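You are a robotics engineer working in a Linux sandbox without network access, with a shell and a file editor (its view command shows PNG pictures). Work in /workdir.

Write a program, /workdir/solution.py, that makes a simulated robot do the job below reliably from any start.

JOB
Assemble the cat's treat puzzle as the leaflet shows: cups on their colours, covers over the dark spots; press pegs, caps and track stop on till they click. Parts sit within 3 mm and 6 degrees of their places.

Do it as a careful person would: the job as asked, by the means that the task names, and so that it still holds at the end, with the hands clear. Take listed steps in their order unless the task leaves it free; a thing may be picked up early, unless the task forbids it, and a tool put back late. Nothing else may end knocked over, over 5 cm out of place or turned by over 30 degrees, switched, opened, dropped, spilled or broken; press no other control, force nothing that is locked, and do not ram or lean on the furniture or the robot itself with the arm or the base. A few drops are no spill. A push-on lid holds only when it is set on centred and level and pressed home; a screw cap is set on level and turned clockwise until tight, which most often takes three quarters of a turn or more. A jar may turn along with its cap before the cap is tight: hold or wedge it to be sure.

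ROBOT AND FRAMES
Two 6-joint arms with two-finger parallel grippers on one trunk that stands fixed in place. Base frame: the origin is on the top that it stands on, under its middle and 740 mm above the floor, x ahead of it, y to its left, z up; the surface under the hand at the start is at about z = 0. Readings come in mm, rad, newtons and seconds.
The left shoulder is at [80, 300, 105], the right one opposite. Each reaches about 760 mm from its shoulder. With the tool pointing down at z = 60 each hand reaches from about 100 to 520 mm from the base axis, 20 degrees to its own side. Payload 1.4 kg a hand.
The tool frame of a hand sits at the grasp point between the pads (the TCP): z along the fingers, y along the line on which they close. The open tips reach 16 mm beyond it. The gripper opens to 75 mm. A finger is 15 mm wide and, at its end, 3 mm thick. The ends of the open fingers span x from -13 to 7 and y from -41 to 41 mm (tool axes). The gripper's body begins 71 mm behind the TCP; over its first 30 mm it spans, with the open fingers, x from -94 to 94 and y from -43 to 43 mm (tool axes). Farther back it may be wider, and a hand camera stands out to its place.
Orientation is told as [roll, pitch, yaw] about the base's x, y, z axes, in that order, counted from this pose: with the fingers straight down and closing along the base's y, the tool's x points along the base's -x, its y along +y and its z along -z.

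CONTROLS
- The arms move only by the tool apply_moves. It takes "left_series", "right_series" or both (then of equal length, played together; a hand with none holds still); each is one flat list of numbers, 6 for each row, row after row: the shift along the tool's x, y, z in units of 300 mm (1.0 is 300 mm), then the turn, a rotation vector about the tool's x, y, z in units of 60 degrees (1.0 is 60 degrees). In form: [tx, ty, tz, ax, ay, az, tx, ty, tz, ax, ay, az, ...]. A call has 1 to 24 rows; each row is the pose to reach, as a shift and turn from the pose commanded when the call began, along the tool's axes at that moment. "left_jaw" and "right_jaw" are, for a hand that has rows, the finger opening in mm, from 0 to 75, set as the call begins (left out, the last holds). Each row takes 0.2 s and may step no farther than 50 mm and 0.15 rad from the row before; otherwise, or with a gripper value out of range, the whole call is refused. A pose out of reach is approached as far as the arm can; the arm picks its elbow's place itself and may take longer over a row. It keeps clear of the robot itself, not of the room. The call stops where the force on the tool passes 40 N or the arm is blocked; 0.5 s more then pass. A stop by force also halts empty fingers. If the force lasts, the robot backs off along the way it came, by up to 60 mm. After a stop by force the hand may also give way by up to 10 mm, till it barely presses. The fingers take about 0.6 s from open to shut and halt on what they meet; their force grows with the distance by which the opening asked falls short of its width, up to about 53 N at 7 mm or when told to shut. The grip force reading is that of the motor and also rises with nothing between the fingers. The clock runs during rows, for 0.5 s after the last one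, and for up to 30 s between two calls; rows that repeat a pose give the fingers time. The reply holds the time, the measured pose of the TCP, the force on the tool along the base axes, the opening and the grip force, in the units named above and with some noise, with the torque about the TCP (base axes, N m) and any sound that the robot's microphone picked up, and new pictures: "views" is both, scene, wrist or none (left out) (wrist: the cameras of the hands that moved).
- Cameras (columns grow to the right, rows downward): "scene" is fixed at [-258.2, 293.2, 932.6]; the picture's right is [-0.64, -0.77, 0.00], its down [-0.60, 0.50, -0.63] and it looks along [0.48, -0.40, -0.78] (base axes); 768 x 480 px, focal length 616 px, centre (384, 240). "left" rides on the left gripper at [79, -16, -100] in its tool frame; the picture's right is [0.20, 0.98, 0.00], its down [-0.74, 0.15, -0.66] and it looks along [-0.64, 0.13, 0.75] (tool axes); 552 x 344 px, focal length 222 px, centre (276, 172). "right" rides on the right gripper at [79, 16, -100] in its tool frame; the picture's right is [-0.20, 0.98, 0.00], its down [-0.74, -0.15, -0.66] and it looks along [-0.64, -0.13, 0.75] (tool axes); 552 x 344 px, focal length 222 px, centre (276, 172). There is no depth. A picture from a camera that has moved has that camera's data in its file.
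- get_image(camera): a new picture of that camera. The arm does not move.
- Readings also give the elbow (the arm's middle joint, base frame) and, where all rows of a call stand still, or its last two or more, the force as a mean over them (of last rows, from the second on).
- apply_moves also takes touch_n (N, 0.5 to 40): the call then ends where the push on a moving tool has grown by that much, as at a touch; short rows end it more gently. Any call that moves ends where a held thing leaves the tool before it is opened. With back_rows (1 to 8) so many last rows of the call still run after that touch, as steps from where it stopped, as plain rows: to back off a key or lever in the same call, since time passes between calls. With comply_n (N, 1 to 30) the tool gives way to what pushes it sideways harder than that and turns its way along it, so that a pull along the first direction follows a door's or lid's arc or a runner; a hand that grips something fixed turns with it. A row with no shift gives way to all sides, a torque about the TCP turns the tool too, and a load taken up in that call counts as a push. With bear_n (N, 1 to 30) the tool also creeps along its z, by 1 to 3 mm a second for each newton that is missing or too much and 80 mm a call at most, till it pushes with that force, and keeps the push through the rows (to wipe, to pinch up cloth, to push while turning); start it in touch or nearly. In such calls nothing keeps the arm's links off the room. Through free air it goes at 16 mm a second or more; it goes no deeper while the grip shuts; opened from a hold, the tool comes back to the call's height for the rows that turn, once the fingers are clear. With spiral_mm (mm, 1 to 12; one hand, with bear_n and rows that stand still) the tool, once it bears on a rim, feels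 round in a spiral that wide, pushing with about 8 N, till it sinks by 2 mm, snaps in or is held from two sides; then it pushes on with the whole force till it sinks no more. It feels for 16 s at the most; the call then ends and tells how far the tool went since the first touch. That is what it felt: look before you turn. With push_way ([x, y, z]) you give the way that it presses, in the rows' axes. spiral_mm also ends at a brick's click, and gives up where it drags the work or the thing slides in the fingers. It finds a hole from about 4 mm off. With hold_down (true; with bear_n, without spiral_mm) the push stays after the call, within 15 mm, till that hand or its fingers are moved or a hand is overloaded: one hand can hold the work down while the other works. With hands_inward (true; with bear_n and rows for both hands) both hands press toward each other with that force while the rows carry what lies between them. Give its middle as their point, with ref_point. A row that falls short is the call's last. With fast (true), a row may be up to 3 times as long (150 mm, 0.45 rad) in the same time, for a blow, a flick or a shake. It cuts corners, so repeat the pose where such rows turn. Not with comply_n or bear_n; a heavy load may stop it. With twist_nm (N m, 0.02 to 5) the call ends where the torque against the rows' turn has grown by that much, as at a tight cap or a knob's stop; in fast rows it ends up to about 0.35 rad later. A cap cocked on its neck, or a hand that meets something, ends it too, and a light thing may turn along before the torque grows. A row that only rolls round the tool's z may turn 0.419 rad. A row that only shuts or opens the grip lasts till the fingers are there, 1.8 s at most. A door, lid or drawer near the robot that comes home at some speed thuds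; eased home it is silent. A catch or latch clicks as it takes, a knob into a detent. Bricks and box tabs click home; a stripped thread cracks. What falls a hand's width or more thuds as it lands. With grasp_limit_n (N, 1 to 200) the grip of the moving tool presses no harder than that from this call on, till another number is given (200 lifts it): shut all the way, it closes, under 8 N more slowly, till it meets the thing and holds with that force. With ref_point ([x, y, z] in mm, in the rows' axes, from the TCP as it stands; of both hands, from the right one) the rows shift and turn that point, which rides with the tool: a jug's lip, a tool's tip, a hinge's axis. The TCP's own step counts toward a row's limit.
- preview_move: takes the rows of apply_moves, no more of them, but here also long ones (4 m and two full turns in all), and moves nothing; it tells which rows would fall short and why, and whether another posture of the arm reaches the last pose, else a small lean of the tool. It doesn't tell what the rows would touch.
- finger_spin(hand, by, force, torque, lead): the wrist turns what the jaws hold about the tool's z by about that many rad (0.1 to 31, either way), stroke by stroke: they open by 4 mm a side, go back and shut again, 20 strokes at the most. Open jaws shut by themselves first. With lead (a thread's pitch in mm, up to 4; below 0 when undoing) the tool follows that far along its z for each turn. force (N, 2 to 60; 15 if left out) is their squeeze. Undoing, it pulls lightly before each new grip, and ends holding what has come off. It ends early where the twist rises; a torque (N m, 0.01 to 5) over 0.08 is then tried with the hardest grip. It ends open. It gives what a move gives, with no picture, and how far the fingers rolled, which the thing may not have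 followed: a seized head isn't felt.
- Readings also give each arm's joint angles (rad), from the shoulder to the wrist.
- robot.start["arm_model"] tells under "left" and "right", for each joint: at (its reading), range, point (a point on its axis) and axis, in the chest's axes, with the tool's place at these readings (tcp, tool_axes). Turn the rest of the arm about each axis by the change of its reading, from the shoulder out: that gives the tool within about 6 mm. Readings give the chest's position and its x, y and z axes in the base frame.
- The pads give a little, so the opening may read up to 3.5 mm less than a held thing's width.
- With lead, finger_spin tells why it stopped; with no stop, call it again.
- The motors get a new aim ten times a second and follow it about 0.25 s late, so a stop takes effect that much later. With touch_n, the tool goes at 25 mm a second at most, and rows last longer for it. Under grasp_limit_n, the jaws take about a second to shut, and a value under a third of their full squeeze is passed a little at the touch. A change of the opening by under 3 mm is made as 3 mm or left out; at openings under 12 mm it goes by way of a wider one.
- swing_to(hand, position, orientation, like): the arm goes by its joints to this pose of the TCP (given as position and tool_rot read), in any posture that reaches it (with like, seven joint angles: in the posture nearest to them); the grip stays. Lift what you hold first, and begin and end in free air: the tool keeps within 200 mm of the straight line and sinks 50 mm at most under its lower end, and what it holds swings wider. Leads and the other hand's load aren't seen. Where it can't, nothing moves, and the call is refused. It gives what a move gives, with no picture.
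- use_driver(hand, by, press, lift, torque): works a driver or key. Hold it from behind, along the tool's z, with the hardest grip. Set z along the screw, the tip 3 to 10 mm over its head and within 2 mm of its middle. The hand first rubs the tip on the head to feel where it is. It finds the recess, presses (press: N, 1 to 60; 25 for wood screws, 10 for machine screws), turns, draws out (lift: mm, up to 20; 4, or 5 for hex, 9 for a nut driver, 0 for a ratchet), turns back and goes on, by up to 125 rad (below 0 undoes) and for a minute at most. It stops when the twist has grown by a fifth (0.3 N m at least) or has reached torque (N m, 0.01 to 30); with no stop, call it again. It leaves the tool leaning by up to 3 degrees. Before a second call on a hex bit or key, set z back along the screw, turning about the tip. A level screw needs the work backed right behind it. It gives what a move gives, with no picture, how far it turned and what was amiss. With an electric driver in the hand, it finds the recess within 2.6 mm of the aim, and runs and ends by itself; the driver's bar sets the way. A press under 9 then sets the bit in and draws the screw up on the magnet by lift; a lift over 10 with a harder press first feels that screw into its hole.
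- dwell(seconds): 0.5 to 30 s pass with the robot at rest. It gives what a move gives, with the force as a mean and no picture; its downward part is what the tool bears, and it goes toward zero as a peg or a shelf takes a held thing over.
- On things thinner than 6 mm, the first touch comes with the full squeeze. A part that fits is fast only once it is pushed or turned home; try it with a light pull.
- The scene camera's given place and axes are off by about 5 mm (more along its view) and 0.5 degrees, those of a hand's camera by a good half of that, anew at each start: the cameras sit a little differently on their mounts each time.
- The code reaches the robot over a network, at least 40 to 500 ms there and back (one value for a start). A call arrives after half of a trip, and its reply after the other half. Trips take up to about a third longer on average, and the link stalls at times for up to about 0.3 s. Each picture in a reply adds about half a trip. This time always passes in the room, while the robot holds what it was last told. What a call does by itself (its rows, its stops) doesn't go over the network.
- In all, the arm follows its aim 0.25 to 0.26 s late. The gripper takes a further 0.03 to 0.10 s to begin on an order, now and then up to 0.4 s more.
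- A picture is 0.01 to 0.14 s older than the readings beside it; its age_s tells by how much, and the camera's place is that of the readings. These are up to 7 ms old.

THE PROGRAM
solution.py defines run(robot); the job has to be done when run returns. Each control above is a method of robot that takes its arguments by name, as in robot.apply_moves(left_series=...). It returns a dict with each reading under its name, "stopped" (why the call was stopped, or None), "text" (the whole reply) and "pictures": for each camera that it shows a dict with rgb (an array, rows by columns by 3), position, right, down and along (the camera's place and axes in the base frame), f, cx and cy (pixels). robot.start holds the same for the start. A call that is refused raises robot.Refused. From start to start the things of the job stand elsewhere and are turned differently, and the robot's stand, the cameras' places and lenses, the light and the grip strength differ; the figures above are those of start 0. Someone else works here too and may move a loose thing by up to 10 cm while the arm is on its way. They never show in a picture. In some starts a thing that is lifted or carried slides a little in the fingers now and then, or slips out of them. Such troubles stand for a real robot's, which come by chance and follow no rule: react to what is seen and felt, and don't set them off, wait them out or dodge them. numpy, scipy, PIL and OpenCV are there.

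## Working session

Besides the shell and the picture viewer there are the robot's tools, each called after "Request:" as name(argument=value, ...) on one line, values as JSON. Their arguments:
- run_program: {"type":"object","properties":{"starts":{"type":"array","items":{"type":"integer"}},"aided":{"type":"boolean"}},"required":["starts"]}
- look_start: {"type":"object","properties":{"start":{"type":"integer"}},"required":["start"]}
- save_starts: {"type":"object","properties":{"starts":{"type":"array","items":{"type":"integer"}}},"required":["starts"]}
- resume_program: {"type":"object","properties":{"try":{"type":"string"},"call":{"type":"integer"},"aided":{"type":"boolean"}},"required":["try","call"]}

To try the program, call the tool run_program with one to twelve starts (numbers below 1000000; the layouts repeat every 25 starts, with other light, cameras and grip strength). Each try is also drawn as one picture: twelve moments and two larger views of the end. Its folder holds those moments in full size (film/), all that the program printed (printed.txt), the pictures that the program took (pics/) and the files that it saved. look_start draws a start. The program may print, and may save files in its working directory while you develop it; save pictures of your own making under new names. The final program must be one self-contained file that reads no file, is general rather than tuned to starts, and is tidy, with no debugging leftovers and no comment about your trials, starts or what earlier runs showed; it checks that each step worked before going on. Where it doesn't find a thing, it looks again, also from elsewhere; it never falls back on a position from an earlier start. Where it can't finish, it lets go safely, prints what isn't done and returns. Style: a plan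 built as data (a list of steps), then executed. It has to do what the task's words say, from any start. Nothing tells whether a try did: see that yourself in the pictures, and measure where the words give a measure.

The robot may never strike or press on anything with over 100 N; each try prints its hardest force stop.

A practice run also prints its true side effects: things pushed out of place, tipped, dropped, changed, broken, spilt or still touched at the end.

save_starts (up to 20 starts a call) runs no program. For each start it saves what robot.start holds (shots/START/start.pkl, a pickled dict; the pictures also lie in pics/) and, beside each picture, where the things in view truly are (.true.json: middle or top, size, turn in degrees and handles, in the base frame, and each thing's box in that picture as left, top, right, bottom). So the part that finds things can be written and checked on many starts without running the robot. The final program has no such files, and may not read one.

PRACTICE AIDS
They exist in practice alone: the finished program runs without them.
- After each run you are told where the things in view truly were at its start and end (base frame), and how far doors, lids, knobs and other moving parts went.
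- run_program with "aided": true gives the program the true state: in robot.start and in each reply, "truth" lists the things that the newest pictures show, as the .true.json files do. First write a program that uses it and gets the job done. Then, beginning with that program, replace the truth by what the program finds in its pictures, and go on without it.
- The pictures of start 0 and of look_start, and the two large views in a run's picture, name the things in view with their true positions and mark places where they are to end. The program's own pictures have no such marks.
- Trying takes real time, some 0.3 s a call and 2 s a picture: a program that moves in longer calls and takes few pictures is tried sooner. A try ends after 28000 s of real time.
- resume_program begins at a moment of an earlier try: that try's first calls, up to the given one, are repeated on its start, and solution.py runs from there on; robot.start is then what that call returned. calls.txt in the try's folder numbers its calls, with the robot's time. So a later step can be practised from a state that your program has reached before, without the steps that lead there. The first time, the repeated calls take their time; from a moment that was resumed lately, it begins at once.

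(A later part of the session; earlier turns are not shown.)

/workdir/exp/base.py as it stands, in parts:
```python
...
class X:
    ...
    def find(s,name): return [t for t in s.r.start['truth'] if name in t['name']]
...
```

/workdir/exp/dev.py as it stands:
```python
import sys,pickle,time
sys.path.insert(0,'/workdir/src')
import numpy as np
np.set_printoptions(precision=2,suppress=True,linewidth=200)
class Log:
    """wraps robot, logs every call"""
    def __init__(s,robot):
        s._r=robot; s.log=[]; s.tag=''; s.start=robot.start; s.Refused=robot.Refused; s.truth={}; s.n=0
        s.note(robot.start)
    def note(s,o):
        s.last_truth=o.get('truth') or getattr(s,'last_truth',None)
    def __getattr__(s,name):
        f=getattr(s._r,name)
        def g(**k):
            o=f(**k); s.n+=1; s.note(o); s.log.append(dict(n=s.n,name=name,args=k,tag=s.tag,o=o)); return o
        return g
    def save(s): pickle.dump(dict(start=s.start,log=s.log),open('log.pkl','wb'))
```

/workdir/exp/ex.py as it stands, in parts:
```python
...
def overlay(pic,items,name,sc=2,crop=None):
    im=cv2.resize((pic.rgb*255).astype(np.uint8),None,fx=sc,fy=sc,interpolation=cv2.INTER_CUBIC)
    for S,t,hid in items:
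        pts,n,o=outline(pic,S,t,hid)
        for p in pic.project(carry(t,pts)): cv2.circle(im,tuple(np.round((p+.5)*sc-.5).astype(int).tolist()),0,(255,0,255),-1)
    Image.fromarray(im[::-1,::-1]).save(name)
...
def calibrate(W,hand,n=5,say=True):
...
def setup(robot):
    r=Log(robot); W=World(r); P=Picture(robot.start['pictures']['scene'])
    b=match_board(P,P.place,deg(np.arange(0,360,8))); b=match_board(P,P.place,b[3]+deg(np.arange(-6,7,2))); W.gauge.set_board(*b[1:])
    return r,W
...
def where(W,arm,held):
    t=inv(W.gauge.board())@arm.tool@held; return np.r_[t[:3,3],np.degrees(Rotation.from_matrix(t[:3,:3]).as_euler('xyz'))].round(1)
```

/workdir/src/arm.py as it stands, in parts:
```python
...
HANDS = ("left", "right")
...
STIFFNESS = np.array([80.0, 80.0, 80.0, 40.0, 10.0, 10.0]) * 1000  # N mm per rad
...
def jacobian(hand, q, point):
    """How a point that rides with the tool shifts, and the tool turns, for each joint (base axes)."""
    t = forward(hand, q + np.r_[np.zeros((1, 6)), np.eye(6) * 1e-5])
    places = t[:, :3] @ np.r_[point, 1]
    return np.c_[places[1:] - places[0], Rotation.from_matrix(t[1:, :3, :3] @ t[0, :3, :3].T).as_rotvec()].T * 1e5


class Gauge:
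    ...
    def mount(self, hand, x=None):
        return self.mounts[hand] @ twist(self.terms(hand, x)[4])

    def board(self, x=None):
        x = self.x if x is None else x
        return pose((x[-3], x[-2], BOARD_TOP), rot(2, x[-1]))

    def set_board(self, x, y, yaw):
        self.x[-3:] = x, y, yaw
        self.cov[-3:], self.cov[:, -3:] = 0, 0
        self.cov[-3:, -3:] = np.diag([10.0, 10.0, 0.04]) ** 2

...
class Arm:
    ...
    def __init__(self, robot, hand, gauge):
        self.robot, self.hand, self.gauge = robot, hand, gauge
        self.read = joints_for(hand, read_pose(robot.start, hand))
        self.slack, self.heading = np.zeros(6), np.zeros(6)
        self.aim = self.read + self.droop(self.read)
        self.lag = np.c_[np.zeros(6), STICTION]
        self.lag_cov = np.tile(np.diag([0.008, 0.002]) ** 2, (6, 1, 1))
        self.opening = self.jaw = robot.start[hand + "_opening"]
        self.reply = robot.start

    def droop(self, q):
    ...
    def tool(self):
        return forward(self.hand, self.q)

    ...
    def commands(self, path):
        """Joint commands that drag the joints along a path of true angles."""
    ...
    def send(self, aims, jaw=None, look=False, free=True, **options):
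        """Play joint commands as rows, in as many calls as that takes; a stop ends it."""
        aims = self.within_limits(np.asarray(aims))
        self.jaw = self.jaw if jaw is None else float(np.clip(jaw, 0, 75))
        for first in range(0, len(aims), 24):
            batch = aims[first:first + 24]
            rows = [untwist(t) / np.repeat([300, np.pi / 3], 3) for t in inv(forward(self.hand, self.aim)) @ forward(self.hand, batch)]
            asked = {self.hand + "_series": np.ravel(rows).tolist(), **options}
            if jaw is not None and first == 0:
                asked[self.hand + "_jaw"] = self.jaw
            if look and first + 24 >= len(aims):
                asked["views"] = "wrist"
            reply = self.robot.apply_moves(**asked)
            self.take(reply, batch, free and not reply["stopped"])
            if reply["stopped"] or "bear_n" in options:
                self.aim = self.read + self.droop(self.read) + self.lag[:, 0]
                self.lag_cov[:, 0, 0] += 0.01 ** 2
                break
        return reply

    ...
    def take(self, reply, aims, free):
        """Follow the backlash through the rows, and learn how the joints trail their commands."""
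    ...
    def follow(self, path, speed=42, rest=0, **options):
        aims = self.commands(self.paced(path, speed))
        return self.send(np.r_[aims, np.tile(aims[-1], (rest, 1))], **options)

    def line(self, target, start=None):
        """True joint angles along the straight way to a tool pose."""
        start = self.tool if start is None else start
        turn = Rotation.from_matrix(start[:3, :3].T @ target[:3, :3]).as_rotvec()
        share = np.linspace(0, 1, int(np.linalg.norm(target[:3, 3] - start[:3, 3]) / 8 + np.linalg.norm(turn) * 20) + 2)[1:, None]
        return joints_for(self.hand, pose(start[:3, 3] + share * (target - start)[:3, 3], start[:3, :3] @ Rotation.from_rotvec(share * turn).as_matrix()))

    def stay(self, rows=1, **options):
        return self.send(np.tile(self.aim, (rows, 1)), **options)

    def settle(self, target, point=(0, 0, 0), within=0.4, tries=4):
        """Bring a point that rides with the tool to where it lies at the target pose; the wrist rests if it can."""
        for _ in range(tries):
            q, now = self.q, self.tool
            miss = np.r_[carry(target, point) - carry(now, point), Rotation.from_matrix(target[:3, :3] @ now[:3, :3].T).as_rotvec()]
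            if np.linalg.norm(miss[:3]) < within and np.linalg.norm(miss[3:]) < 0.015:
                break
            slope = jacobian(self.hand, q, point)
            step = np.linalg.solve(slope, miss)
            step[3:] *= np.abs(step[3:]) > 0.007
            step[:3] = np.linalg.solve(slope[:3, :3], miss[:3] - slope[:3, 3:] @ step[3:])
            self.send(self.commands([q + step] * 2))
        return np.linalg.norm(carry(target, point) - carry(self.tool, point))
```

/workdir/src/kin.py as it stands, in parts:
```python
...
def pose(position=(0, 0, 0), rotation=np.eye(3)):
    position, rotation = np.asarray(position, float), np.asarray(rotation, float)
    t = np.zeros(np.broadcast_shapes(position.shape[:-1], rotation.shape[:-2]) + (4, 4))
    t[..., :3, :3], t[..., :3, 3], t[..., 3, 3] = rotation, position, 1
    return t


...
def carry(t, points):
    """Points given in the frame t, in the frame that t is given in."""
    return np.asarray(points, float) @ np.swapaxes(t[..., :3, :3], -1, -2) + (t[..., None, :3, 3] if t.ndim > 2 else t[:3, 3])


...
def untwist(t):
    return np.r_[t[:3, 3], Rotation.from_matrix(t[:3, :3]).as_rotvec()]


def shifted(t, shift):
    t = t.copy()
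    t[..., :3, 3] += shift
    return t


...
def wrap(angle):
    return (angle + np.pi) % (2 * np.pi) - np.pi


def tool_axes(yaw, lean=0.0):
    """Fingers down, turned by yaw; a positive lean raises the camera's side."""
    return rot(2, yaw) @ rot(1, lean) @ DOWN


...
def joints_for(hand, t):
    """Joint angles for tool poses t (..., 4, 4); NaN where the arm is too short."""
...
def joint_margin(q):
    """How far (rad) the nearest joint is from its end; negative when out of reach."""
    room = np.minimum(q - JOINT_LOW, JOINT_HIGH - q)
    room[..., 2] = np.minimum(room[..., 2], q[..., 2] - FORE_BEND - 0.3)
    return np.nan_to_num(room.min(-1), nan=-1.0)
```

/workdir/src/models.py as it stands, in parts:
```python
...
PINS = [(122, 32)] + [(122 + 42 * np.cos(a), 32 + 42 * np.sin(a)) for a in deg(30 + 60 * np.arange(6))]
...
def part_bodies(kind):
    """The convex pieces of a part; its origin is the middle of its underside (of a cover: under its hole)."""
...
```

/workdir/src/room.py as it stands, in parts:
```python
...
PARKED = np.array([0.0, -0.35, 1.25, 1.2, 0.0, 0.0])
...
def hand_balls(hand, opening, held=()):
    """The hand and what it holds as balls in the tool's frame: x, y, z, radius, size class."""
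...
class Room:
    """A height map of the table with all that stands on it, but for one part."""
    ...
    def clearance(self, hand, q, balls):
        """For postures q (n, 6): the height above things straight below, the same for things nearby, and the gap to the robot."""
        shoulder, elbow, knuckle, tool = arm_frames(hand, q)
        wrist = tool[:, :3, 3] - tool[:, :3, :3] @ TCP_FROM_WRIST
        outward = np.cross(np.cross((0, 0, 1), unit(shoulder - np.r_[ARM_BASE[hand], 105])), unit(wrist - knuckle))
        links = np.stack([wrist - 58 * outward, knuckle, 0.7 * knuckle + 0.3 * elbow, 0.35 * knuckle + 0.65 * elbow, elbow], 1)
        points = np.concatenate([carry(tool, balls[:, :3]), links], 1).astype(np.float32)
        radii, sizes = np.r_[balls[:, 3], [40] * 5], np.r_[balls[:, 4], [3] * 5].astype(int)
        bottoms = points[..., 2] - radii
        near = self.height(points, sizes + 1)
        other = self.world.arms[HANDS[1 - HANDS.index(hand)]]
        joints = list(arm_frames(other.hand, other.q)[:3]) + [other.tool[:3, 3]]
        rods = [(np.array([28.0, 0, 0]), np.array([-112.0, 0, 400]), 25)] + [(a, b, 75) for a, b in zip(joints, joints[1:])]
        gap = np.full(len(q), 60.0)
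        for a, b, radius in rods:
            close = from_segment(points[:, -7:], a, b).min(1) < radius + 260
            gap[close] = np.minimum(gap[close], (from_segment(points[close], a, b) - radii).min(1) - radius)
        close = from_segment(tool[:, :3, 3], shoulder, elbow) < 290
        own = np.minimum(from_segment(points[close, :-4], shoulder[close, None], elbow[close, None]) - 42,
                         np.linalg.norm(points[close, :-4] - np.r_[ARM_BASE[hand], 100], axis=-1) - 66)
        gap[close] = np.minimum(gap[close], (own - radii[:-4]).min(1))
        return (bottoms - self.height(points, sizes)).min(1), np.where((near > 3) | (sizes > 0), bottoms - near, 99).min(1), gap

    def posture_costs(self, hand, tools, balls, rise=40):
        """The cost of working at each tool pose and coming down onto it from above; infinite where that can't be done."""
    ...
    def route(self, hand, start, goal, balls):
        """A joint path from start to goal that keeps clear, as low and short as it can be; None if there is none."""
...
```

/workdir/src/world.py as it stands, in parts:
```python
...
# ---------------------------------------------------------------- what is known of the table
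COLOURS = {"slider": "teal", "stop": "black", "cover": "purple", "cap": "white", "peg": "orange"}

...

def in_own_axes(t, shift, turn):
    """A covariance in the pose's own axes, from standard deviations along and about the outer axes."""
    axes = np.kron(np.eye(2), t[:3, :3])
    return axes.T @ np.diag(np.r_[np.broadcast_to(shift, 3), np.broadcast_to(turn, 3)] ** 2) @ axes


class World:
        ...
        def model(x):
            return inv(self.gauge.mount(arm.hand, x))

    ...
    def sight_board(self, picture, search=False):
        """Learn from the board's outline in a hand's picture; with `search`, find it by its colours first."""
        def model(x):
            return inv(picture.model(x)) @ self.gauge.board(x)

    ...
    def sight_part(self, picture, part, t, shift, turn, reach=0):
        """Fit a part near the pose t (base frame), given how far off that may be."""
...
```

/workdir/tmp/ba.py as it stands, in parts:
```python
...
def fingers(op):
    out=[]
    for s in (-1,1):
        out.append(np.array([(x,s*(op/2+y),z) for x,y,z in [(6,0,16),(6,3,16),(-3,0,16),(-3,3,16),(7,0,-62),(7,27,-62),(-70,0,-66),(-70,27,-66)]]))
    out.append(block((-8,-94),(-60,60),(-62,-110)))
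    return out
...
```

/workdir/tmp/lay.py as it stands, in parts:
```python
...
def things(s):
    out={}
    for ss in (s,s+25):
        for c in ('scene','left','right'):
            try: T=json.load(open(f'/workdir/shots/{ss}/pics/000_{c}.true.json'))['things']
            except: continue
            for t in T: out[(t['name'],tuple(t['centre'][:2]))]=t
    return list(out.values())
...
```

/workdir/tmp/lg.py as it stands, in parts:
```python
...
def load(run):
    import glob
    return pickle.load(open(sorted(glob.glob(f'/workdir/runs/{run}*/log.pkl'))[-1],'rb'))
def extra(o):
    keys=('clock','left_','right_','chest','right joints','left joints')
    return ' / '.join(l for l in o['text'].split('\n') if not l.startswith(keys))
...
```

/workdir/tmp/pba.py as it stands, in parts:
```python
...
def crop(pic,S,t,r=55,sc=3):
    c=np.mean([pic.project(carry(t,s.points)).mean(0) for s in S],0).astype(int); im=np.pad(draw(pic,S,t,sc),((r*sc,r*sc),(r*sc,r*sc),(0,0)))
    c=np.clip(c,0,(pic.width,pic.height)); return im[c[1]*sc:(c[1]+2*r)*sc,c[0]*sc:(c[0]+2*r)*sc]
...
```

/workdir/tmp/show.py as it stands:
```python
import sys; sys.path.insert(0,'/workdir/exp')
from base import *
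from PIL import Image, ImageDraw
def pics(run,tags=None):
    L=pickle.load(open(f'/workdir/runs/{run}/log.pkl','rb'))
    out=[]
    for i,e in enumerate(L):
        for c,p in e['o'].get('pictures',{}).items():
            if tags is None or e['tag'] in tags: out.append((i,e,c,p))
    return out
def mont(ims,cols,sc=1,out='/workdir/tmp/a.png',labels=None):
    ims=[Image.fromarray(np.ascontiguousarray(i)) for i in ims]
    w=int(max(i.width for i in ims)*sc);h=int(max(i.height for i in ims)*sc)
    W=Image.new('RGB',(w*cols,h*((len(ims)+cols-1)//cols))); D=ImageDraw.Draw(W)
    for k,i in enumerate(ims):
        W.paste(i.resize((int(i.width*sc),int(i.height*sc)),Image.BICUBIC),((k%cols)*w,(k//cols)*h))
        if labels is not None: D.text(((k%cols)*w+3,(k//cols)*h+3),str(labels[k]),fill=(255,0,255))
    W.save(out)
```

```bash
cd /workdir; sed -i 's/outward = np.cross/inward = np.cross/; s/wrist - 58 \* outward/wrist - 58 * inward/' src/room.py
python3 - <<'EOF'
s=open('/workdir/src/world.py').read()
old=s[s.index('COLOURS ='):s.index('def in_own_axes')]
new='''KINDS = {  # where the fingers hold it, its width there, its length, the squeeze (N), and how many turns look alike
    "slider": ((0, 0, 20), 18, 32, 200, 2), "stop": ((0, 0, 28), 20, 42, 200, 24), "cover": ((44, 0, 15.5), 13.6, 26, 200, 1),
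    "cap": ((0, 0, 8), 22, 18, 200, 24), "peg": ((0, 0, 23), 16.8, 37, 200, 24), "cup": ((0, 0, 33), 44, 44, 18, 24)}


class Part:
    """A part: its pose `t` in the base frame, or in the board's frame once it is mounted."""

    def __init__(self, kind, colour, t=None):
        self.kind, self.colour, self.t = kind, colour, t
        self.shapes = [Shape(points, colour) for points in part_bodies(kind)]
        self.points = np.concatenate([s.points for s in self.shapes])
        grip, self.width, self.length, self.squeeze, self.symmetry = KINDS[kind]
        self.grip, self.round = np.array(grip, float), self.symmetry == 24
        self.mounted = False

    def resting(self, place, yaw, tilt):
        """Its pose on the table with the grip point over `place`, tipped by `tilt` toward `yaw`."""
        axes = rot(2, yaw) @ rot(1, tilt)
        height = -((self.points - self.grip) @ rot(1, tilt)[2]).min()
        place = np.asarray(place, float)[..., :2]
        return pose(np.concatenate([place, np.full(place.shape[:-1] + (1,), height)], -1) - axes @ self.grip, axes)


'''
open('/workdir/src/world.py','w').write(s.replace(old,new))
EOF
cat > src/plan.py <<'EOF'
from room import *

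# ---------------------------------------------------------------- choosing holds, and stops on the table in between
PAD = np.array([-1.0, 0.0, 11.5])  # the point between the fingertips that goes on a part's grip point
YAWS = deg(np.arange(0, 360, 15))
LEANS = (-53, -45, -30, -15, 0, 15, 30, 37, 45)
BETWEEN = (np.arange(24)[:, None] - np.arange(24)) % 24
REGRASP = 14.0
UP, SIDE, OVER = range(3)


def hold_of(part, yaw, lean):
    """The tool's pose in the part's frame."""
    axes = tool_axes(yaw, lean)
    return pose(part.grip - axes @ PAD, axes)


def rest_of(t):
    return UP if t[2, 2] > 0.7 else OVER if t[2, 2] < -0.7 else SIDE


def turned_to(t, direction):
    """A round part's pose, turned about its axis till its y axis lies nearest to that direction."""
    x, y, _ = t[:3, :3].T @ direction
    return t @ pose(rotation=rot(2, np.arctan2(-x, y)))


class Transfer:
    """The cheapest way for a part from where it lies to its poses on the board, over free spots where it is taken anew.

    A mode is a way of resting (the part's tilt) together with a lean of the tool."""

    def __init__(self, world, part, goals):
        self.world, self.part, self.goals = world, part, goals
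        self.room = Room(world, part)
        self.balls = {hand: hand_balls(hand, part.width + 13) for hand in HANDS}
        self.tilts = {UP: (0,), SIDE: (0, 90, -90), OVER: (0, 90, -90, 180)}[rest_of(part.t)]
        self.modes = [(tilt, lean) for tilt in self.tilts for lean in LEANS]
        tilts, leans = np.array(self.modes).T
        self.rests = np.abs(tilts) // 90
        misfit = np.abs(wrap(deg((leans - tilts)[:, None] - (leans - tilts))))
        links = np.where(misfit < deg(9), misfit * 25, np.inf)
        self.turnable = np.where((self.rests[:, None] != SIDE) | (np.arange(24) == 0), 0, np.inf)
        self.spots = self.free_spots()
        costs = self.costs_at(self.spots)
        last = np.full((2, len(self.modes), 24), np.inf)
        for n, hand in enumerate(HANDS):
            for m, lean in enumerate(LEANS):
                if abs(lean) <= 30:
                    last[n, m] = self.goal_costs(hand, hold_of(part, YAWS, deg(lean)))
        last = last.reshape(2, len(self.modes), part.symmetry, -1).min(2)
        self.holding = last = np.tile(last, part.symmetry)
        for _ in range(3):
            picks = (costs[..., None] + (self.holding + self.turnable)[:, None][..., BETWEEN]).min((0, 3))
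            self.lying = REGRASP + np.stack([picks[:, self.rests == rest].min(1, initial=np.inf) for rest in range(3)], 1)
            if part.round:
                self.lying[:, ::2] = self.lying[:, ::2].min(-1, keepdims=True)
            puts = (costs[..., None] + self.lying[:, self.rests][..., BETWEEN]).min((1, 3)) + self.turnable
            self.holding = np.minimum(last, (links[..., None] + puts[:, None]).min(2))

    def free_spots(self):
        """Up to 28 places on the table, roomy ones first, spread over both arms' reach."""
        grid = np.stack(np.meshgrid(np.arange(120, 560, 20.0), self.world.gauge.x[-2] + np.arange(-540, 541, 20.0)), -1).reshape(-1, 2)
        free = cv2.distanceTransform((self.room.maps[0] == 0).astype(np.uint8), cv2.DIST_L2, 5) * Room.CELL
        space = free[tuple(np.round((grid - Room.LOW) / Room.CELL).astype(int).T)]
        reach = np.min([np.linalg.norm(grid - base, axis=1) for base in ARM_BASE.values()], 0)
        worth = np.minimum(space, 110) - 0.1 * np.abs(reach - 290)
        spots = []
        for k in np.argsort(-worth):
            apart = all(np.linalg.norm(grid[k] - s) > 65 for s in spots)
            if space[k] > np.linalg.norm((self.part.points - self.part.grip)[:, :2], axis=1).max() + 24 and apart and len(spots) < 28:
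                spots.append(grid[k])
        return np.array(spots)

    def tools_at(self, places, turn=0.0):
        """Tool poses for each place, mode and yaw."""
        return np.stack([self.part.resting(places[:, None], turn + YAWS + np.pi * (tilt < 0), deg(tilt)) @ hold_of(self.part, 0, deg(lean - tilt))
                         for tilt, lean in self.modes], 1)

    def costs_at(self, places, turn=0.0):
        tools = self.tools_at(places, turn)
        costs = np.array([self.room.posture_costs(hand, tools.reshape(-1, 4, 4), self.balls[hand]) for hand in HANDS])
        return costs.reshape(2, *tools.shape[:3]) + (np.array(self.modes)[:, 1:] / 30) ** 2

    def goal_costs(self, hand, holds, turn=np.eye(4)):
        tools = [self.world.gauge.board() @ goal @ turn @ holds for goal in self.goals]
        balls = hand_balls(hand, self.part.width + 9)
        return np.max([self.room.posture_costs(hand, t, balls) + (np.arccos(np.clip(-t[:, 2, 2], -1, 1)) / 0.17) ** 2 for t in tools], 0)

    def picks(self):
        """The ways to take the part, best first: cost, hand, tool pose."""
        t, rest = self.part.t, rest_of(self.part.t)
        turn = np.arctan2(*t[1::-1, 2 if rest == SIDE else 0])
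        place = carry(t, self.part.grip)[None]
        after = self.holding + self.turnable
        after = after.min(-1, keepdims=True) if self.part.round and rest != SIDE else after
        costs = self.costs_at(place, turn)[:, 0] + after + np.where(self.rests == rest, 0, np.inf)[:, None]
        tools = self.tools_at(place, turn)[0]
        order = np.dstack(np.unravel_index(np.argsort(costs, None), costs.shape))[0]
        return [(costs[n, m, k], HANDS[n], tools[m, k]) for n, m, k in order[:40] if np.isfinite(costs[n, m, k])]

    def puts(self, hand, held):
        """Where to bring a part with the pose `held` in the tool's frame, best first: cost, whether it is the goal, turn or pose."""
        part, hold = self.part, inv(held)
        turns = pose(rotation=rot(2, np.arange(part.symmetry) * 2 * np.pi / part.symmetry))
        options = [(cost, True, turn) for cost, turn in zip(self.goal_costs(hand, hold, turns), turns)]
        for tilt in self.tilts:
            for off in (0, -8, 8) if part.round else (0,):
                poses = part.resting(self.spots[:, None], YAWS + np.pi * (tilt < 0), deg(tilt + off)).reshape(-1, 4, 4)
                tools = poses @ hold
                costs = self.room.posture_costs(hand, tools, self.balls[hand]) + self.lying[:, abs(tilt) // 90].ravel() + abs(off) / 2
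                costs += np.linalg.norm(tools[:, :2, 3] - self.world.arms[hand].tool[:2, 3], axis=1) / 250
                options += [(costs[k], False, poses[k]) for k in np.argsort(costs)[:6]]
        return sorted((o for o in options if np.isfinite(o[0])), key=lambda o: o[0])
EOF
cat > tmp/t2.py <<'EOF'
import sys; sys.path.insert(0,'/workdir/src')
from plan import *
import pickle,time
from lay import things
np.set_printoptions(precision=2,suppress=True,linewidth=200)
NAMES={'slider':('slider','teal'),'stop':('stop','black'),'cover':('cover','purple'),'cap':('cap','white'),'peg':('peg','orange')}
def part_of(t):
    w=t['name'].split(); kind,col=NAMES.get(w[-1],('cup',w[0])); p=Part(kind,col); c=np.array(t['centre'],float); yaw=deg(t['yaw'])
    if t['tilt']<20: p.t=pose((c[0],c[1],t['foot_top_z'][0]),rot(2,yaw))@pose((-23*(kind=='cover'),0,0))
    else: p.t=pose(c,rot(2,yaw)@rot(1,deg(t['tilt'])))@pose((0,0,-p.length/2))
    return p
def goals(p):
    if p.kind=='slider': return [pose((u,-64,0)) for u in (26,-50,-127)]
    if p.kind=='stop': return [pose((*STOP_HOLE,-10))]
    if p.kind=='cover': return [pose((*POSTS[0],0))]
    if p.kind=='cap': return [pose((*POSTS[0],8))]
    if p.kind=='peg': return [pose((*PINS[1],0))]
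    return [pose((*WELLS[p.colour],-18))]
if __name__=='__main__':
 for s in map(int,sys.argv[1:]):
    class R: start=pickle.load(open(f'/workdir/shots/{s}/start.pkl','rb'))
    W=World(R); T=things(s); b=[t for t in T if 'board' in t['name']][0]
    W.gauge.set_board(*b['centre'][:2],deg(b['yaw'])); W.leaflet=pose((545,b['centre'][1],0))
    for a in W.arms.values(): a.read=PARKED
    W.parts=[part_of(t) for t in T if t is not b]; print(s,end=': ')
    for p in W.parts:
        t0=time.time(); tr=Transfer(W,p,goals(p)); pk=tr.picks()
        print(p.kind,'%.0f%s'%(pk[0][0],pk[0][1][0]) if pk else ('NONE',p.t[:2,3].round()),end=', ')
    print('%.1fs'%(time.time()-t0),len(tr.spots))
EOF
cd tmp; python3 t2.py 0 1 3 8 15 19 20 22 23
```

```text
0: cup 0r, cup 10l, cup 3r, cup 0r, slider 0r, slider 1r, slider 0r, cover 3l, cover 0r, stop 23r, cap 1l, cap 1l, peg 22r, peg ('NONE', array([ 518., -650.])), peg 32r, peg 32r, 1.4s 28
1: cup 0l, cup 2l, cup 1l, cup 0r, slider 0l, slider 3r, slider 3r, cover ('NONE', array([556., 182.])), cover 0l, stop 32r, cap 0l, cap 13l, peg 28r, peg 19r, peg 33r, 1.4s 28
3: cup ('NONE', array([635., 428.])), cup 3l, cup 0l, cup 0l, slider 1l, slider 14r, slider 1l, cover 10l, cover 0l, stop 19r, cap 0l, cap 0l, peg 35r, peg 19r, peg 19r, 1.5s 28
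8: cup 3l, cup 3l, cup 2l, cup 20l, slider 0l, slider 2l, slider 14l, cover 0l, cover 0l, stop 32l, cap 0l, cap ('NONE', array([540., 516.])), peg 33l, peg 32l, peg 32r, 1.3s 28
15: cup ('NONE', array([597., 444.])), cup 0l, cup 0l, cup 0l, slider 15r, slider 0l, slider 1l, cover 3l, cover 0l, stop 19r, cap 0l, cap 0l, peg 34r, peg 27l, peg 25r, 1.3s 28
19: cup 4l, cup 0l, cup 5l, cup 0l, slider 3l, slider 3r, slider 0r, cover 2l, cover 2l, stop 19r, cap 3l, cap 0r, peg 34r, peg 34r, peg 32r, 1.4s 28
20: cup 3r, cup 0r, cup 0r, cup 0r, slider 0r, slider 1r, slider 5r, cover 13r, cover 0r, stop ('NONE', array([ 538., -651.])), cap 3r, cap 0r, peg 22r, peg 34r, peg 22r, 1.3s 28
22: cup 3l, cup 1l, cup 0l, cup 0l, slider 10r, slider 15r, slider 10r, cover 3l, cover 3l, stop 34r, cap 10l, cap 10l, peg 20r, peg 22r, peg 33r, 1.2s 28
23: cup 10r, cup 0r, cup 14l, cup 3r, slider 0r, slider 11r, slider 0r, cover 0r, cover 0r, stop ('NONE', array([ 590., -678.])), cap 0r, cap 0r, peg ('NONE', array([ 142., -305.])), peg 19r, peg 19r, 1.4s 28
```

```bash
cd /workdir; python3 - <<'EOF'
s=open('/workdir/src/plan.py').read()
old=s[s.index('    def picks(self):'):s.index('    def puts(self')]
new='''    def picks(self):
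        """The ways to take the part, best first: cost, hand, tool pose and the width between the fingers."""
        part, rest = self.part, rest_of(self.part.t)
        turn = np.arctan2(*part.t[1::-1, 2 if rest == SIDE else 0])
        place = carry(part.t, part.grip)[None]
        after = self.holding + self.turnable
        after = after.min(-1, keepdims=True) if part.round and rest != SIDE else after
        costs = self.costs_at(place, turn)[:, 0] + after + np.where(self.rests == rest, 0, np.inf)[:, None]
        tools = self.tools_at(place, turn)[0]
        options = [(costs[n, m, k], HANDS[n], tools[m, k], part.width) for n, m, k in np.argwhere(np.isfinite(costs))]
        if rest == SIDE and part.round:
            leans = np.tile(LEANS, 2)
            axes = tool_axes(turn + np.repeat([-1, 1], len(LEANS)) * np.pi / 2, deg(leans))
            tools = pose(carry(part.t, (0, 0, part.length / 2)) - axes @ PAD, axes)
            for hand in HANDS:
                costs = self.room.posture_costs(hand, tools, hand_balls(hand, part.length + 13)) + (leans / 30) ** 2
                options += [(cost + self.lying[:, SIDE].min() + 2 * REGRASP, hand, t, part.length) for cost, t in zip(costs, tools)]
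        return sorted((o for o in options if np.isfinite(o[0])), key=lambda o: o[0])

'''
open('/workdir/src/plan.py','w').write(s.replace(old,new))
s=open('/workdir/src/find.py').read()
s+='''

LEAFLET = np.array([[int(c) for c in row] for row in """
    0111122212222122222121111122223 0121012222122222231111121222 1000012200012421111232111242 0000000100111111232122343222
    0154200001354312455434555542 1667763113454434444444445554 0025763124444413445432346554 1000110111234411123431113454
    2110014300112321111332111242 1232101111001111111111011122 2455532125410001110123244111 2445443344443200343224465211
    2344443102343113334444344311 1113444100011002334344333101 2243244100420000024555433000 1022000004876310016888777640
    1046610156667775115778777740 1344431135676777515777777740 1134442000136775114666777750 1111221101011341114444666620
    """.split()], float)  # how dark the print is, in squares of 15 mm


def match_leaflet(views, board_y):
    """The pose of the middle of the leaflet's lower edge, from (picture, camera) pairs, and how well the print matches there."""
    up, across = np.meshgrid(292.5 - 15 * np.arange(20), 202.5 - 15 * np.arange(28), indexing="ij")
    sheet = np.stack([up * np.cos(deg(62)), across, up * np.sin(deg(62))], -1).reshape(-1, 3)
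    best = np.array([540.0, board_y, 0.0])
    for steps, counts, blur in (((14, 14, 0.09), (6, 16, 4), 9), ((5, 5, 0.03), (4, 4, 4), 5), ((2, 2, 0.01), (3, 3, 3), 5)):
        tries = best + block(*[np.arange(-n, n + 1) * step for step, n in zip(steps, counts)])
        points = carry(pose(tries * (1, 1, 0), rot(2, tries[:, 2])), sheet).astype(np.float32)
        score, weight = np.zeros(len(tries)), 0.0
        for picture, camera in views:
            sigma = blur * picture.f / np.linalg.norm(camera[:3, 3] - (best[0] + 70, best[1], 130))
            dark = cv2.GaussianBlur(1 - picture.rgb[..., 2], (0, 0), sigma)
            pixels = picture.project(carry(inv(camera), points))
            seen = picture.inside(pixels) & (picture.at(picture.hidden, pixels) == 0)
            count = seen.sum(1, keepdims=True) + 1e-6
            a, b = [(v - (v * seen).sum(1, keepdims=True) / count) * seen for v in (picture.at(dark, pixels), LEAFLET.ravel())]
            score += (a * b).sum(1) / np.sqrt((a * a).sum(1) * (b * b).sum(1) + 1e-6) * count[:, 0]
            weight += count[:, 0]
        best = tries[(score / np.sqrt(weight + 200)).argmax()]
    return pose(best * (1, 1, 0), rot(2, best[2])), (score / (weight + 100)).max()
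'''
s=s.replace('0111122212222122222121111122223','0111122212222122222121111122223'[:0]+'ROW0')
open('/workdir/src/find.py','w').write(s)
import numpy as np,cv2
m=np.load('/workdir/tmp/leaf.npy'); d=1-np.clip(m[...,2],0,1); g=cv2.resize(d,(28,20),interpolation=cv2.INTER_AREA)
rows=[''.join(str(int(min(9,max(0,round(v*9))))) for v in r) for r in g]; print('\n'.join(rows[:4]))
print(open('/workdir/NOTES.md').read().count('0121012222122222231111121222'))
EOF
```

```text
0111122212122122111111122222
0121012222122222221111111222
0000012200012321111232111242
0000000100111111232112333222
0
```

```bash
cd /workdir; sed -i 's/ROW0/0111122212122222121111122223/' src/find.py; cd tmp; cat > t3.py <<'EOF'
import sys,json,pickle,time; sys.path.insert(0,'/workdir/src')
from find import *
from lay import things
from show import mont
ims=[]
for s in range(40):
    d=pickle.load(open(f'/workdir/shots/{s}/start.pkl','rb')); P=Picture(d['pictures']['scene'])
    b=[t for t in things(s%25) if 'board' in t['name']][0]
    t0=time.time(); L,sc=match_leaflet([(P,P.place)],b['centre'][1])
    print(s,'%.2f'%sc,L[:2,3],round(np.degrees(np.arctan2(L[1,0],L[0,0]))),b['centre'][1],end=' | ')
print(time.time()-t0)
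EOF
python3 t3.py
```

```text
0 0.81 [ 552. -276.] -3 -200.0 | 1 0.49 [ 551. -110.] 1 0.0 | 2 0.38 [563. 326.] 0 298.0 | 3 0.66 [557. 117.] 5 198.0 | 4 0.37 [ 487. -311.] 21 -150.0 | 5 0.31 [446. -63.] 26 -5.0 | 6 0.63 [ 533. -189.] 2 -198.0 | 7 0.62 [577. -64.] 3 -55.0 | 8 0.48 [549. 267.] 3 277.0 | 9 0.72 [ 535. -125.] -4 -73.0 | 10 0.34 [489. -84.] 24 -200.0 | 11 0.36 [566. 258.] -2 200.0 | 12 0.34 [ 574. -315.] -23 -207.0 | 13 0.44 [ 484. -120.] -1 -167.0 | 14 0.47 [565.  61.] -7 100.0 | 15 0.66 [556. 116.] -2 195.0 | 16 0.74 [ 549. -286.] 1 -149.0 | 17 0.39 [ 558. -224.] 6 -200.0 | 18 0.41 [ 545. -326.] -5 -299.0 | 19 0.67 [ 538. -117.] -13 -14.0 | 20 0.40 [ 540. -323.] 3 -295.0 | 21 0.61 [591. 253.] -5 307.0 | 22 0.36 [ 558. -115.] 3 44.0 | 23 0.32 [ 466. -118.] -4 -286.0 | 24 0.55 [547.  90.] -4 0.0 | 25 0.64 [ 546. -239.] -3 -200.0 | 26 0.40 [582. 196.] -23 0.0 | 27 0.64 [580. 337.] 2 298.0 | 28 0.66 [556. 107.] 5 198.0 | 29 0.70 [552. -92.] -5 -150.0 | 30 0.70 [ 505. -124.] 2 -5.0 | 31 0.49 [ 535. -214.] 2 -198.0 | 32 0.57 [568. -60.] 1 -55.0 | 33 0.49 [551. 277.] 3 277.0 | 34 0.65 [ 547. -138.] -4 -73.0 | 35 0.57 [ 551. -289.] -6 -200.0 | 36 0.56 [561. 270.] -2 200.0 | 37 0.70 [ 575. -167.] -1 -207.0 | 38 0.69 [ 464. -125.] -3 -167.0 | 39 0.73 [566.  66.] -6 100.0 | 1.0375962257385254
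```

```bash
cd /workdir; python3 - <<'EOF'
s=open('/workdir/src/arm.py').read()
s=s.replace('''            self.take(reply, batch, free and not reply["stopped"])
            if reply["stopped"] or "bear_n" in options:''','''            self.halted = bool(reply["stopped"]) or "out of reach" in reply["text"]
            self.take(reply, batch, free and not self.halted)
            if self.halted or "bear_n" in options:''')
s=s.replace("        self.reply = robot.start\n","        self.reply, self.halted = robot.start, False\n")
s=s.replace("            self.send(self.commands([q + step] * 2))\n","            self.send(self.commands([q + step] * 2))\n            if self.halted:\n                break\n")
open('/workdir/src/arm.py','w').write(s)
EOF
cat > src/handle.py <<'EOF'
from plan import *

# ---------------------------------------------------------------- taking, carrying and setting down
RISE = np.array([0.0, 0.0, 40.0])


class Trouble(Exception):
    """Something did not go as planned; the step is begun anew from what is seen then."""


class Hands:
    """Moves of the two arms, one at a time, and the part that is in hand."""

    def __init__(self, world):
        self.world, self.gauge = world, world.gauge
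        self.arm = self.part = self.held = None

    def held_bodies(self):
        return [carry(self.held, s.points) for s in self.part.shapes] if self.part else []

    def look(self):
        return self.world.picture(self.arm, self.held_bodies())

    def use(self, hand):
        if self.arm is not None and self.arm.hand != hand:
            self.travel(PARKED, Room(self.world), look=False)
        self.arm = self.world.arms[hand]

    def travel(self, goal, room, jaw=None, look=True):
        """Go to these joint angles by a clear way."""
        arm = self.arm
        path = room.route(arm.hand, arm.q, goal, hand_balls(arm.hand, max(arm.opening, jaw or 0), self.held_bodies()))
        if path is None:
            raise Trouble("no clear way")
        arm.follow(path, rest=int(look), look=look, jaw=jaw)
        if arm.halted:
            raise Trouble("the arm was stopped on its way")

    def go(self, tool, room, jaw=None):
        goal = joints_for(self.arm.hand, tool)
        if joint_margin(goal) < 0.01:
            raise Trouble("out of reach")
        self.travel(goal, room, jaw)

    def slide(self, tool, speed=14, look=False, **options):
        """Go straight to a tool pose, as far as the joints allow."""
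        path = self.arm.line(tool)
        path = path[:np.r_[joint_margin(path) > 0.005, False].argmin()]
        if len(path):
            self.arm.follow(path, speed, rest=int(look), look=look, **options)

    def grasp(self, part, t, tool, width):
        """Come down on a part that lies at t, shut the fingers and lift it."""
        arm = self.arm
        self.slide(shifted(tool, (0, 0, 1)))
        if arm.halted or arm.settle(tool, PAD, within=1.0, tries=2) > 4:
            raise Trouble("the hand did not get down to the part")
        arm.stay(3, jaw=0, grasp_limit_n=part.squeeze)
        held = inv(arm.tool) @ t
        self.width = arm.opening
        if not width - 6 < arm.opening < width + 4:
            raise Trouble("the fingers did not close on the part")
        if part.round and width == part.width:
            held = turned_to(held, (0, 1, 0))
        held[1, 3] -= carry(held, part.grip if width == part.width else (0, 0, part.length / 2))[1]
        self.part, self.held = part, held
        self.slide(shifted(tool, RISE), look=True)
        self.sight_held(self.look(), 1.5)

    def sight_held(self, picture, doubt):
        """Bring the part's pose in the hand up to date from the picture."""
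        tool = inv(self.gauge.mount(self.arm.hand))
        spread = in_own_axes(self.held, doubt * np.array([1, 0.7, 0.7]), doubt * np.array([0.015, 0.03, 0.03]))
        fit = fit_outline(picture, self.part.shapes, tool @ self.held, spread, (5, 3, 2, 2), hidden=picture.gripper)
        self.held = inv(tool) @ fit.t
        return fit

    def release(self, clear=13):
        arm = self.arm
        self.part.t = arm.tool @ self.held
        arm.stay(2, jaw=self.width + clear + 2, free=False)
        self.part = self.held = None
        self.slide(shifted(arm.tool, RISE), look=True)

    def set_down(self, t, room):
        """Put the part in hand on the table at the pose t."""
        tool = t @ inv(self.held)
        self.go(shifted(tool, RISE * 0.6), room)
        self.sight_held(self.look(), 0.7)
        tool = t @ inv(self.held)
        self.slide(shifted(tool, (0, 0, 1)), 10)
        self.arm.settle(shifted(tool, (0, 0, -0.7)), PAD, within=1.0, tries=1)
        self.release()
EOF
cat >> exp/ex.py <<'EOF'
from handle import *
sys.path.insert(0,'/workdir/tmp')
from lay import things
from t2 import part_of
def setup2(robot,s,leaf):
    r,W=setup(robot); W.leaflet=leaf; W.parts=[part_of(t) for t in things(s) if 'board' not in t['name']]
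    return r,W,Hands(W)
def show(H,P,name,extra=()):
    items=[(BOARD,inv(P.model(H.gauge.x))@H.gauge.board(),P.hidden)]+list(extra)
    if H.part: items.append((H.part.shapes,inv(H.gauge.mount(H.arm.hand))@H.held,P.gripper))
    overlay(P,items,name+'.png')
def fetch(H,part,goals,name):
    W=H.world
    for k in range(5):
        tr=Transfer(W,part,goals); cost,hand,tool,width=tr.picks()[0]; H.use(hand); hold=inv(part.t)@tool
        H.go(shifted(tool,RISE),Room(W),width+15); P=H.look(); f=W.sight_part(P,part,part.t,(10,10,.5),(.01,.01,.2),reach=25)
        print(name,k,'cost %.0f'%cost,hand,'part',f.agree,f.seen,(f.pose[:3,3]-part.t[:3,3]).round(1),end=' '); show(H,P,f'{name}{k}pre',[(part.shapes,f.t,P.gripper)])
        t=turned_to(f.pose,part.t[:3,1]) if part.round else f.pose
        H.grasp(part,t,t@hold,width); P=H.look(); f=H.sight_held(P,.5); show(H,P,f'{name}{k}held')
        d=untwist(hold@H.held); print('open',H.width,'held',f.agree,f.seen,d[:3].round(1),np.degrees(d[3:]).round(1))
        cost,final,t=tr.puts(hand,H.held)[0]
        if final: return t,tr.room
        H.set_down(t,tr.room); P=H.look(); t=part.resting(carry(t,part.grip),np.arctan2(*t[1::-1,2 if rest_of(t)==SIDE else 0]),rest_of(t)*np.pi/2)
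        f=W.sight_part(P,part,t,(5,5,.5),(.01,.01,.1),reach=10); part.t=t; print('   put',t[:3,3].round(),rest_of(t),f.agree,f.seen,(f.pose[:3,3]-t[:3,3]).round(1)); show(H,P,f'{name}{k}put',[(part.shapes,f.t,P.gripper)])
def at(H,goal):
    t=inv(H.gauge.board()@goal)@H.arm.tool@H.held; return np.r_[t[:3,3],np.degrees(Rotation.from_matrix(t[:3,:3]).as_euler('xyz'))].round(1)
def relook(H,name=None,doubt=.5):
    P=H.look(); fb=H.world.sight_board(P); f=H.sight_held(P,doubt)
    if name: show(H,P,name)
    return '%d/%d %d/%d'%(fb.agree,fb.seen,f.agree,f.seen)
def sounds(o):
    keys=('clock','left_','right_','chest','right joints','left joints')
    return ' / '.join(l for l in o['text'].split('\n') if not l.startswith(keys))[:250]
def align(H,goal,z,room,name):
    T=lambda z: shifted(H.gauge.board()@goal,(0,0,z))@inv(H.held)
    H.go(T(z+18),room); print('  hover',relook(H,name+'h'),at(H,goal))
    H.slide(T(z),10); H.arm.settle(T(z),H.held[:3,3],tries=2); print('  low',relook(H,name+'l'),at(H,goal))
    H.arm.settle(T(z),H.held[:3,3]); print('  set',at(H,goal)); return T
EOF
cat > solution.py <<'EOF'
import sys; sys.path.insert(0,'/workdir/exp')
from ex import *
def run(robot):
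    r,W,H=setup2(robot,0,pose((552,-276,0),rot(2,-.05)))
    try:
        H.use('left'); H.use('right'); calibrate(W,'right',say=False)
        S=[p for p in W.parts if p.kind=='slider']
        for k,(part,u) in enumerate(zip(S[1:],(-127,-83))):
            turn,room=fetch(H,part,[pose((x,-64,0)) for x in (26,-50,u)],'s%d'%k)
            G=lambda u:pose((u,-64,0))@turn
            align(H,G(26),2,room,'s%d'%k)
            for x in (22,12,-10,-60,u):
                H.slide(W.gauge.board()@G(x)@inv(H.held),6,look=True); print(x,relook(H,'s%d_%d'%(k,x)),at(H,G(x)),H.arm.reply['right_ft_force'],sounds(H.arm.reply))
            H.release(); part.t=G(u); part.mounted=True
        for k,part in enumerate([p for p in W.parts if p.kind=='peg' and p.t[1,3]>-600][:2]):
            goal=pose((*PINS[k],0)); turn,room=fetch(H,part,[goal],'p%d'%k); goal=goal@turn
            T=align(H,goal,10,room,'p%d'%k); arm=H.arm
            for z in (5,0,-4):
                H.slide(T(z),4,look=True,free=False); print(z,relook(H,'p%d_%d'%(k,z)),at(H,goal),arm.reply['right_ft_force'],sounds(arm.reply))
            if k==0:
                aim=arm.aim.copy(); J=jacobian('right',arm.q,H.held[:3,3])[:3]
                for F in (4,8,12,16,20,25,30,0):
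                    q0=arm.read; arm.send([aim+J.T@[0,0,-F]/STIFFNESS]*3,free=False,look=True); print('F',F,relook(H,'p%d_F%d'%(k,F)),at(H,goal),arm.reply['right_mean force'],((arm.aim-arm.read)*1000).round(),sounds(arm.reply))
            else:
                for F in (10,20,30):
                    arm.stay(8,bear_n=F,free=False,look=True); print('bear',F,relook(H,'p%d_F%d'%(k,F)),at(H,goal),arm.reply['right_mean force'],sounds(arm.reply))
            H.release(9); part.t=goal; part.mounted=True
    finally: r.save()
EOF
```

```text
(no output)
```

Request:
run_program(starts=[25], aided=true)

```text
start 25: the program crashed; ended at 168 s after 63 calls; force stops 0; side effects: none; picture: runs/012_start25/film.png
truly, at the start (base frame, mm): puzzle board middle [325.0, -200.0, 23.0], turned -90.0 degrees; red treat cup middle [58.0, 75.0, 22.0], turned 88.0 degrees; yellow treat cup middle [503.0, 11.0, 22.0], turned -72.0 degrees; green treat cup middle [233.0, 141.0, 22.0], turned 90.0 degrees; blue treat cup middle [144.0, -18.0, 22.0], turned 26.0 degrees; teal slider middle [238.0, -711.0, 16.0], turned 152.0 degrees; teal slider middle [170.0, -337.0, 16.0], turned 128.0 degrees; teal slider middle [63.0, -487.0, 16.0], turned 159.0 degrees; swivel cover middle [443.0, 115.0, 13.0], turned -150.0 degrees; swivel cover middle [328.0, 57.0, 13.0], turned -36.0 degrees; track stop middle [172.0, -427.0, 10.0], turned -31.0 degrees; pivot cap middle [413.0, 192.0, 9.0], turned -30.0 degrees; pivot cap middle [286.0, 191.0, 9.0], turned -172.0 degrees; orange peg middle [485.0, -554.0, 8.0], turned 124.0 degrees; orange peg middle [506.0, -664.0, 8.0], turned -130.0 degrees; orange peg middle [321.0, -471.0, 8.0], turned 57.0 degrees
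truly, at the end (base frame, mm): puzzle board middle [323.0, -188.0, 23.0], turned -92.0 degrees; red treat cup middle [58.0, 75.0, 22.0], turned 88.0 degrees; yellow treat cup middle [503.0, 11.0, 22.0], turned -72.0 degrees; green treat cup middle [233.0, 141.0, 22.0], turned 90.0 degrees; blue treat cup middle [144.0, -18.0, 22.0], turned 26.0 degrees; teal slider middle [238.0, -711.0, 16.0], turned 152.0 degrees; teal slider middle [264.0, -73.0, 52.0], turned -92.0 degrees; teal slider middle [262.0, -120.0, 46.0], turned 90.0 degrees; swivel cover middle [443.0, 115.0, 13.0], turned -150.0 degrees; swivel cover middle [328.0, 57.0, 13.0], turned -36.0 degrees; track stop middle [172.0, -427.0, 10.0], turned -31.0 degrees; pivot cap middle [413.0, 192.0, 9.0], turned -30.0 degrees; pivot cap middle [286.0, 191.0, 9.0], turned -172.0 degrees; orange peg middle [380.0, -528.0, 8.0], turned -49.0 degrees; orange peg middle [506.0, -664.0, 8.0], turned -130.0 degrees; orange peg middle [477.0, -392.0, 8.0], turned 68.0 degrees
s0 0 cost 1 right part 72 84 [-8.5  4.1 -0.5] open 16.7 held 71 81 [ 0.8 -0.1 -0.4] [ 0.6  2.1 -0.4]
  hover 305/399 36/80 [-0.9 -0.2 20.2 -0.1 -0.1  0.4]
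  low 273/390 34/80 [ 1.4 -1.   0.8 -0.1 -0.2 -0.3]
  set [ 0.  -0.2  1.8  0.2 -0.1 -0. ]
22 298/395 35/80 [-0.5  0.5 -0.5  0.2  0.   0. ] [-1.4, -3.0, -1.8] 
12 293/391 33/80 [ 5.1 -1.2 -0.2 -0.3 -1.  -0.2] [-0.9, -2.8, -0.9] 
-10 300/407 33/80 [27.5 -2.   3.  -0.4 -6.4  0.3] [0.5, -8.7, -1.4] 
-60 110/686 43/80 [ 8.8 -5.4 10.6 -0.1 -2.2  0.5] [-0.8, -4.5, 2.7] 
-127 154/686 51/80 [ 3.1 -4.8 10.7 -0.6 -0.3 -0.3] [-1.2, -3.8, 6.6] 
s1 0 cost 0 right part 68 74 [-4.3  0.2  0. ] open 21.7 held 65 75 [-0.4 -0.2  0.2] [-0.5 -0.8 -0.2]
  hover 43/381 40/75 [ 0.1 -0.9 19.8 -0.2  0.2  0.3]
  low 41/373 43/75 [0.7 0.1 1.9 0.2 0.2 0. ]
  set [-0.2 -0.2  2.   0.2  0.3 -0.2]
22 36/369 40/74 [ 0.6  0.2  0.2  0.1 -0.3  0. ] [-0.1, -1.2, 0.8] 
12 39/390 44/74 [-0.2 -0.3  0.2 -0.  -0.2  0.3] [-0.8, -1.3, -0.1] 
-10 38/451 48/73 [-4.4  0.7 -0.2 -0.2  1.5 -0.6] [-0.4, -1.7, 0.5] 
-60 113/747 2/73 [ 2.1 -0.3  0.1  0.  -0.5 -0.2] [-0.8, -3.0, -2.5] 
-83 169/750 0/71 [ 0.2 -0.3  0.6  0.1 -0.   0.1] [-0.1, -1.4, -1.8] 
p0 0 cost 18 right part 61 65 [ 3.5 24.7  1.1] open 16.0 held 13 18 [-0.5 -0.3 -0.3] [  1.   -1.7 179.4]
   put [ 420. -482.    0.] 0 0 29 [ 0. -0.  0.]
p0 1 cost 0 right part 2 43 [-6.  -8.3  0.1] Traceback (most recent call last):
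  File "<frozen runpy>", line 203, in _run_module_as_main
  File "<frozen runpy>", line 88, in _run_code
  File "solution.py", line 16, in run
    goal=pose((*PINS[k],0)); turn,room=fetch(H,part,[goal],'p%d'%k); goal=goal@turn
                                       ~~~~~^^^^^^^^^^^^^^^^^^^^^^^
  File "/workdir/exp/ex.py", line 90, in fetch
    H.grasp(part,t,t@hold,width); P=H.look(); f=H.sight_held(P,.5); show(H,P,f'{name}{k}held')
    ~~~~~~~^^^^^^^^^^^^^^^^^^^^^
  File "/workdir/src/handle.py", line 62, in grasp
    raise Trouble("the fingers did not close on the part")
handle.Trouble: the fingers did not close on the part
```

```bash
cd /workdir/runs/012_start25; ls *.png; cat > /workdir/tmp/m.py <<'EOF'
import sys
from PIL import Image,ImageDraw
# m.py cols scale crop(x0,y0,x1,y1 or -) files...
cols=int(sys.argv[1]); sc=float(sys.argv[2]); crop=None if sys.argv[3]=='-' else tuple(map(int,sys.argv[3].split(',')))
ims=[(f,Image.open(f).convert('RGB')) for f in sys.argv[4:]]
ims=[(f,i.crop(crop) if crop else i) for f,i in ims]
w=int(max(i.width for f,i in ims)*sc);h=int(max(i.height for f,i in ims)*sc)
W=Image.new('RGB',(w*cols,h*((len(ims)+cols-1)//cols))); D=ImageDraw.Draw(W)
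for k,(f,i) in enumerate(ims):
    W.paste(i.resize((int(i.width*sc),int(i.height*sc)),Image.BICUBIC),((k%cols)*w,(k//cols)*h)); D.text(((k%cols)*w+3,(k//cols)*h+3),f[-28:],fill=(255,255,0))
W.save('/workdir/tmp/a.png')
EOF
python3 /workdir/tmp/m.py 2 1.6 330,230,830,560 s00held.png s0h.png s0l.png s0_12.png s0_-10.png s0_-60.png
```

```text
film.png
p00held.png
p00pre.png
p00put.png
p01pre.png
s00held.png
s00pre.png
s0_-10.png
s0_-127.png
s0_-60.png
s0_12.png
s0_22.png
s0h.png
s0l.png
s10held.png
s10pre.png
s1_-10.png
s1_-60.png
s1_-83.png
s1_12.png
s1_22.png
s1h.png
s1l.png
```

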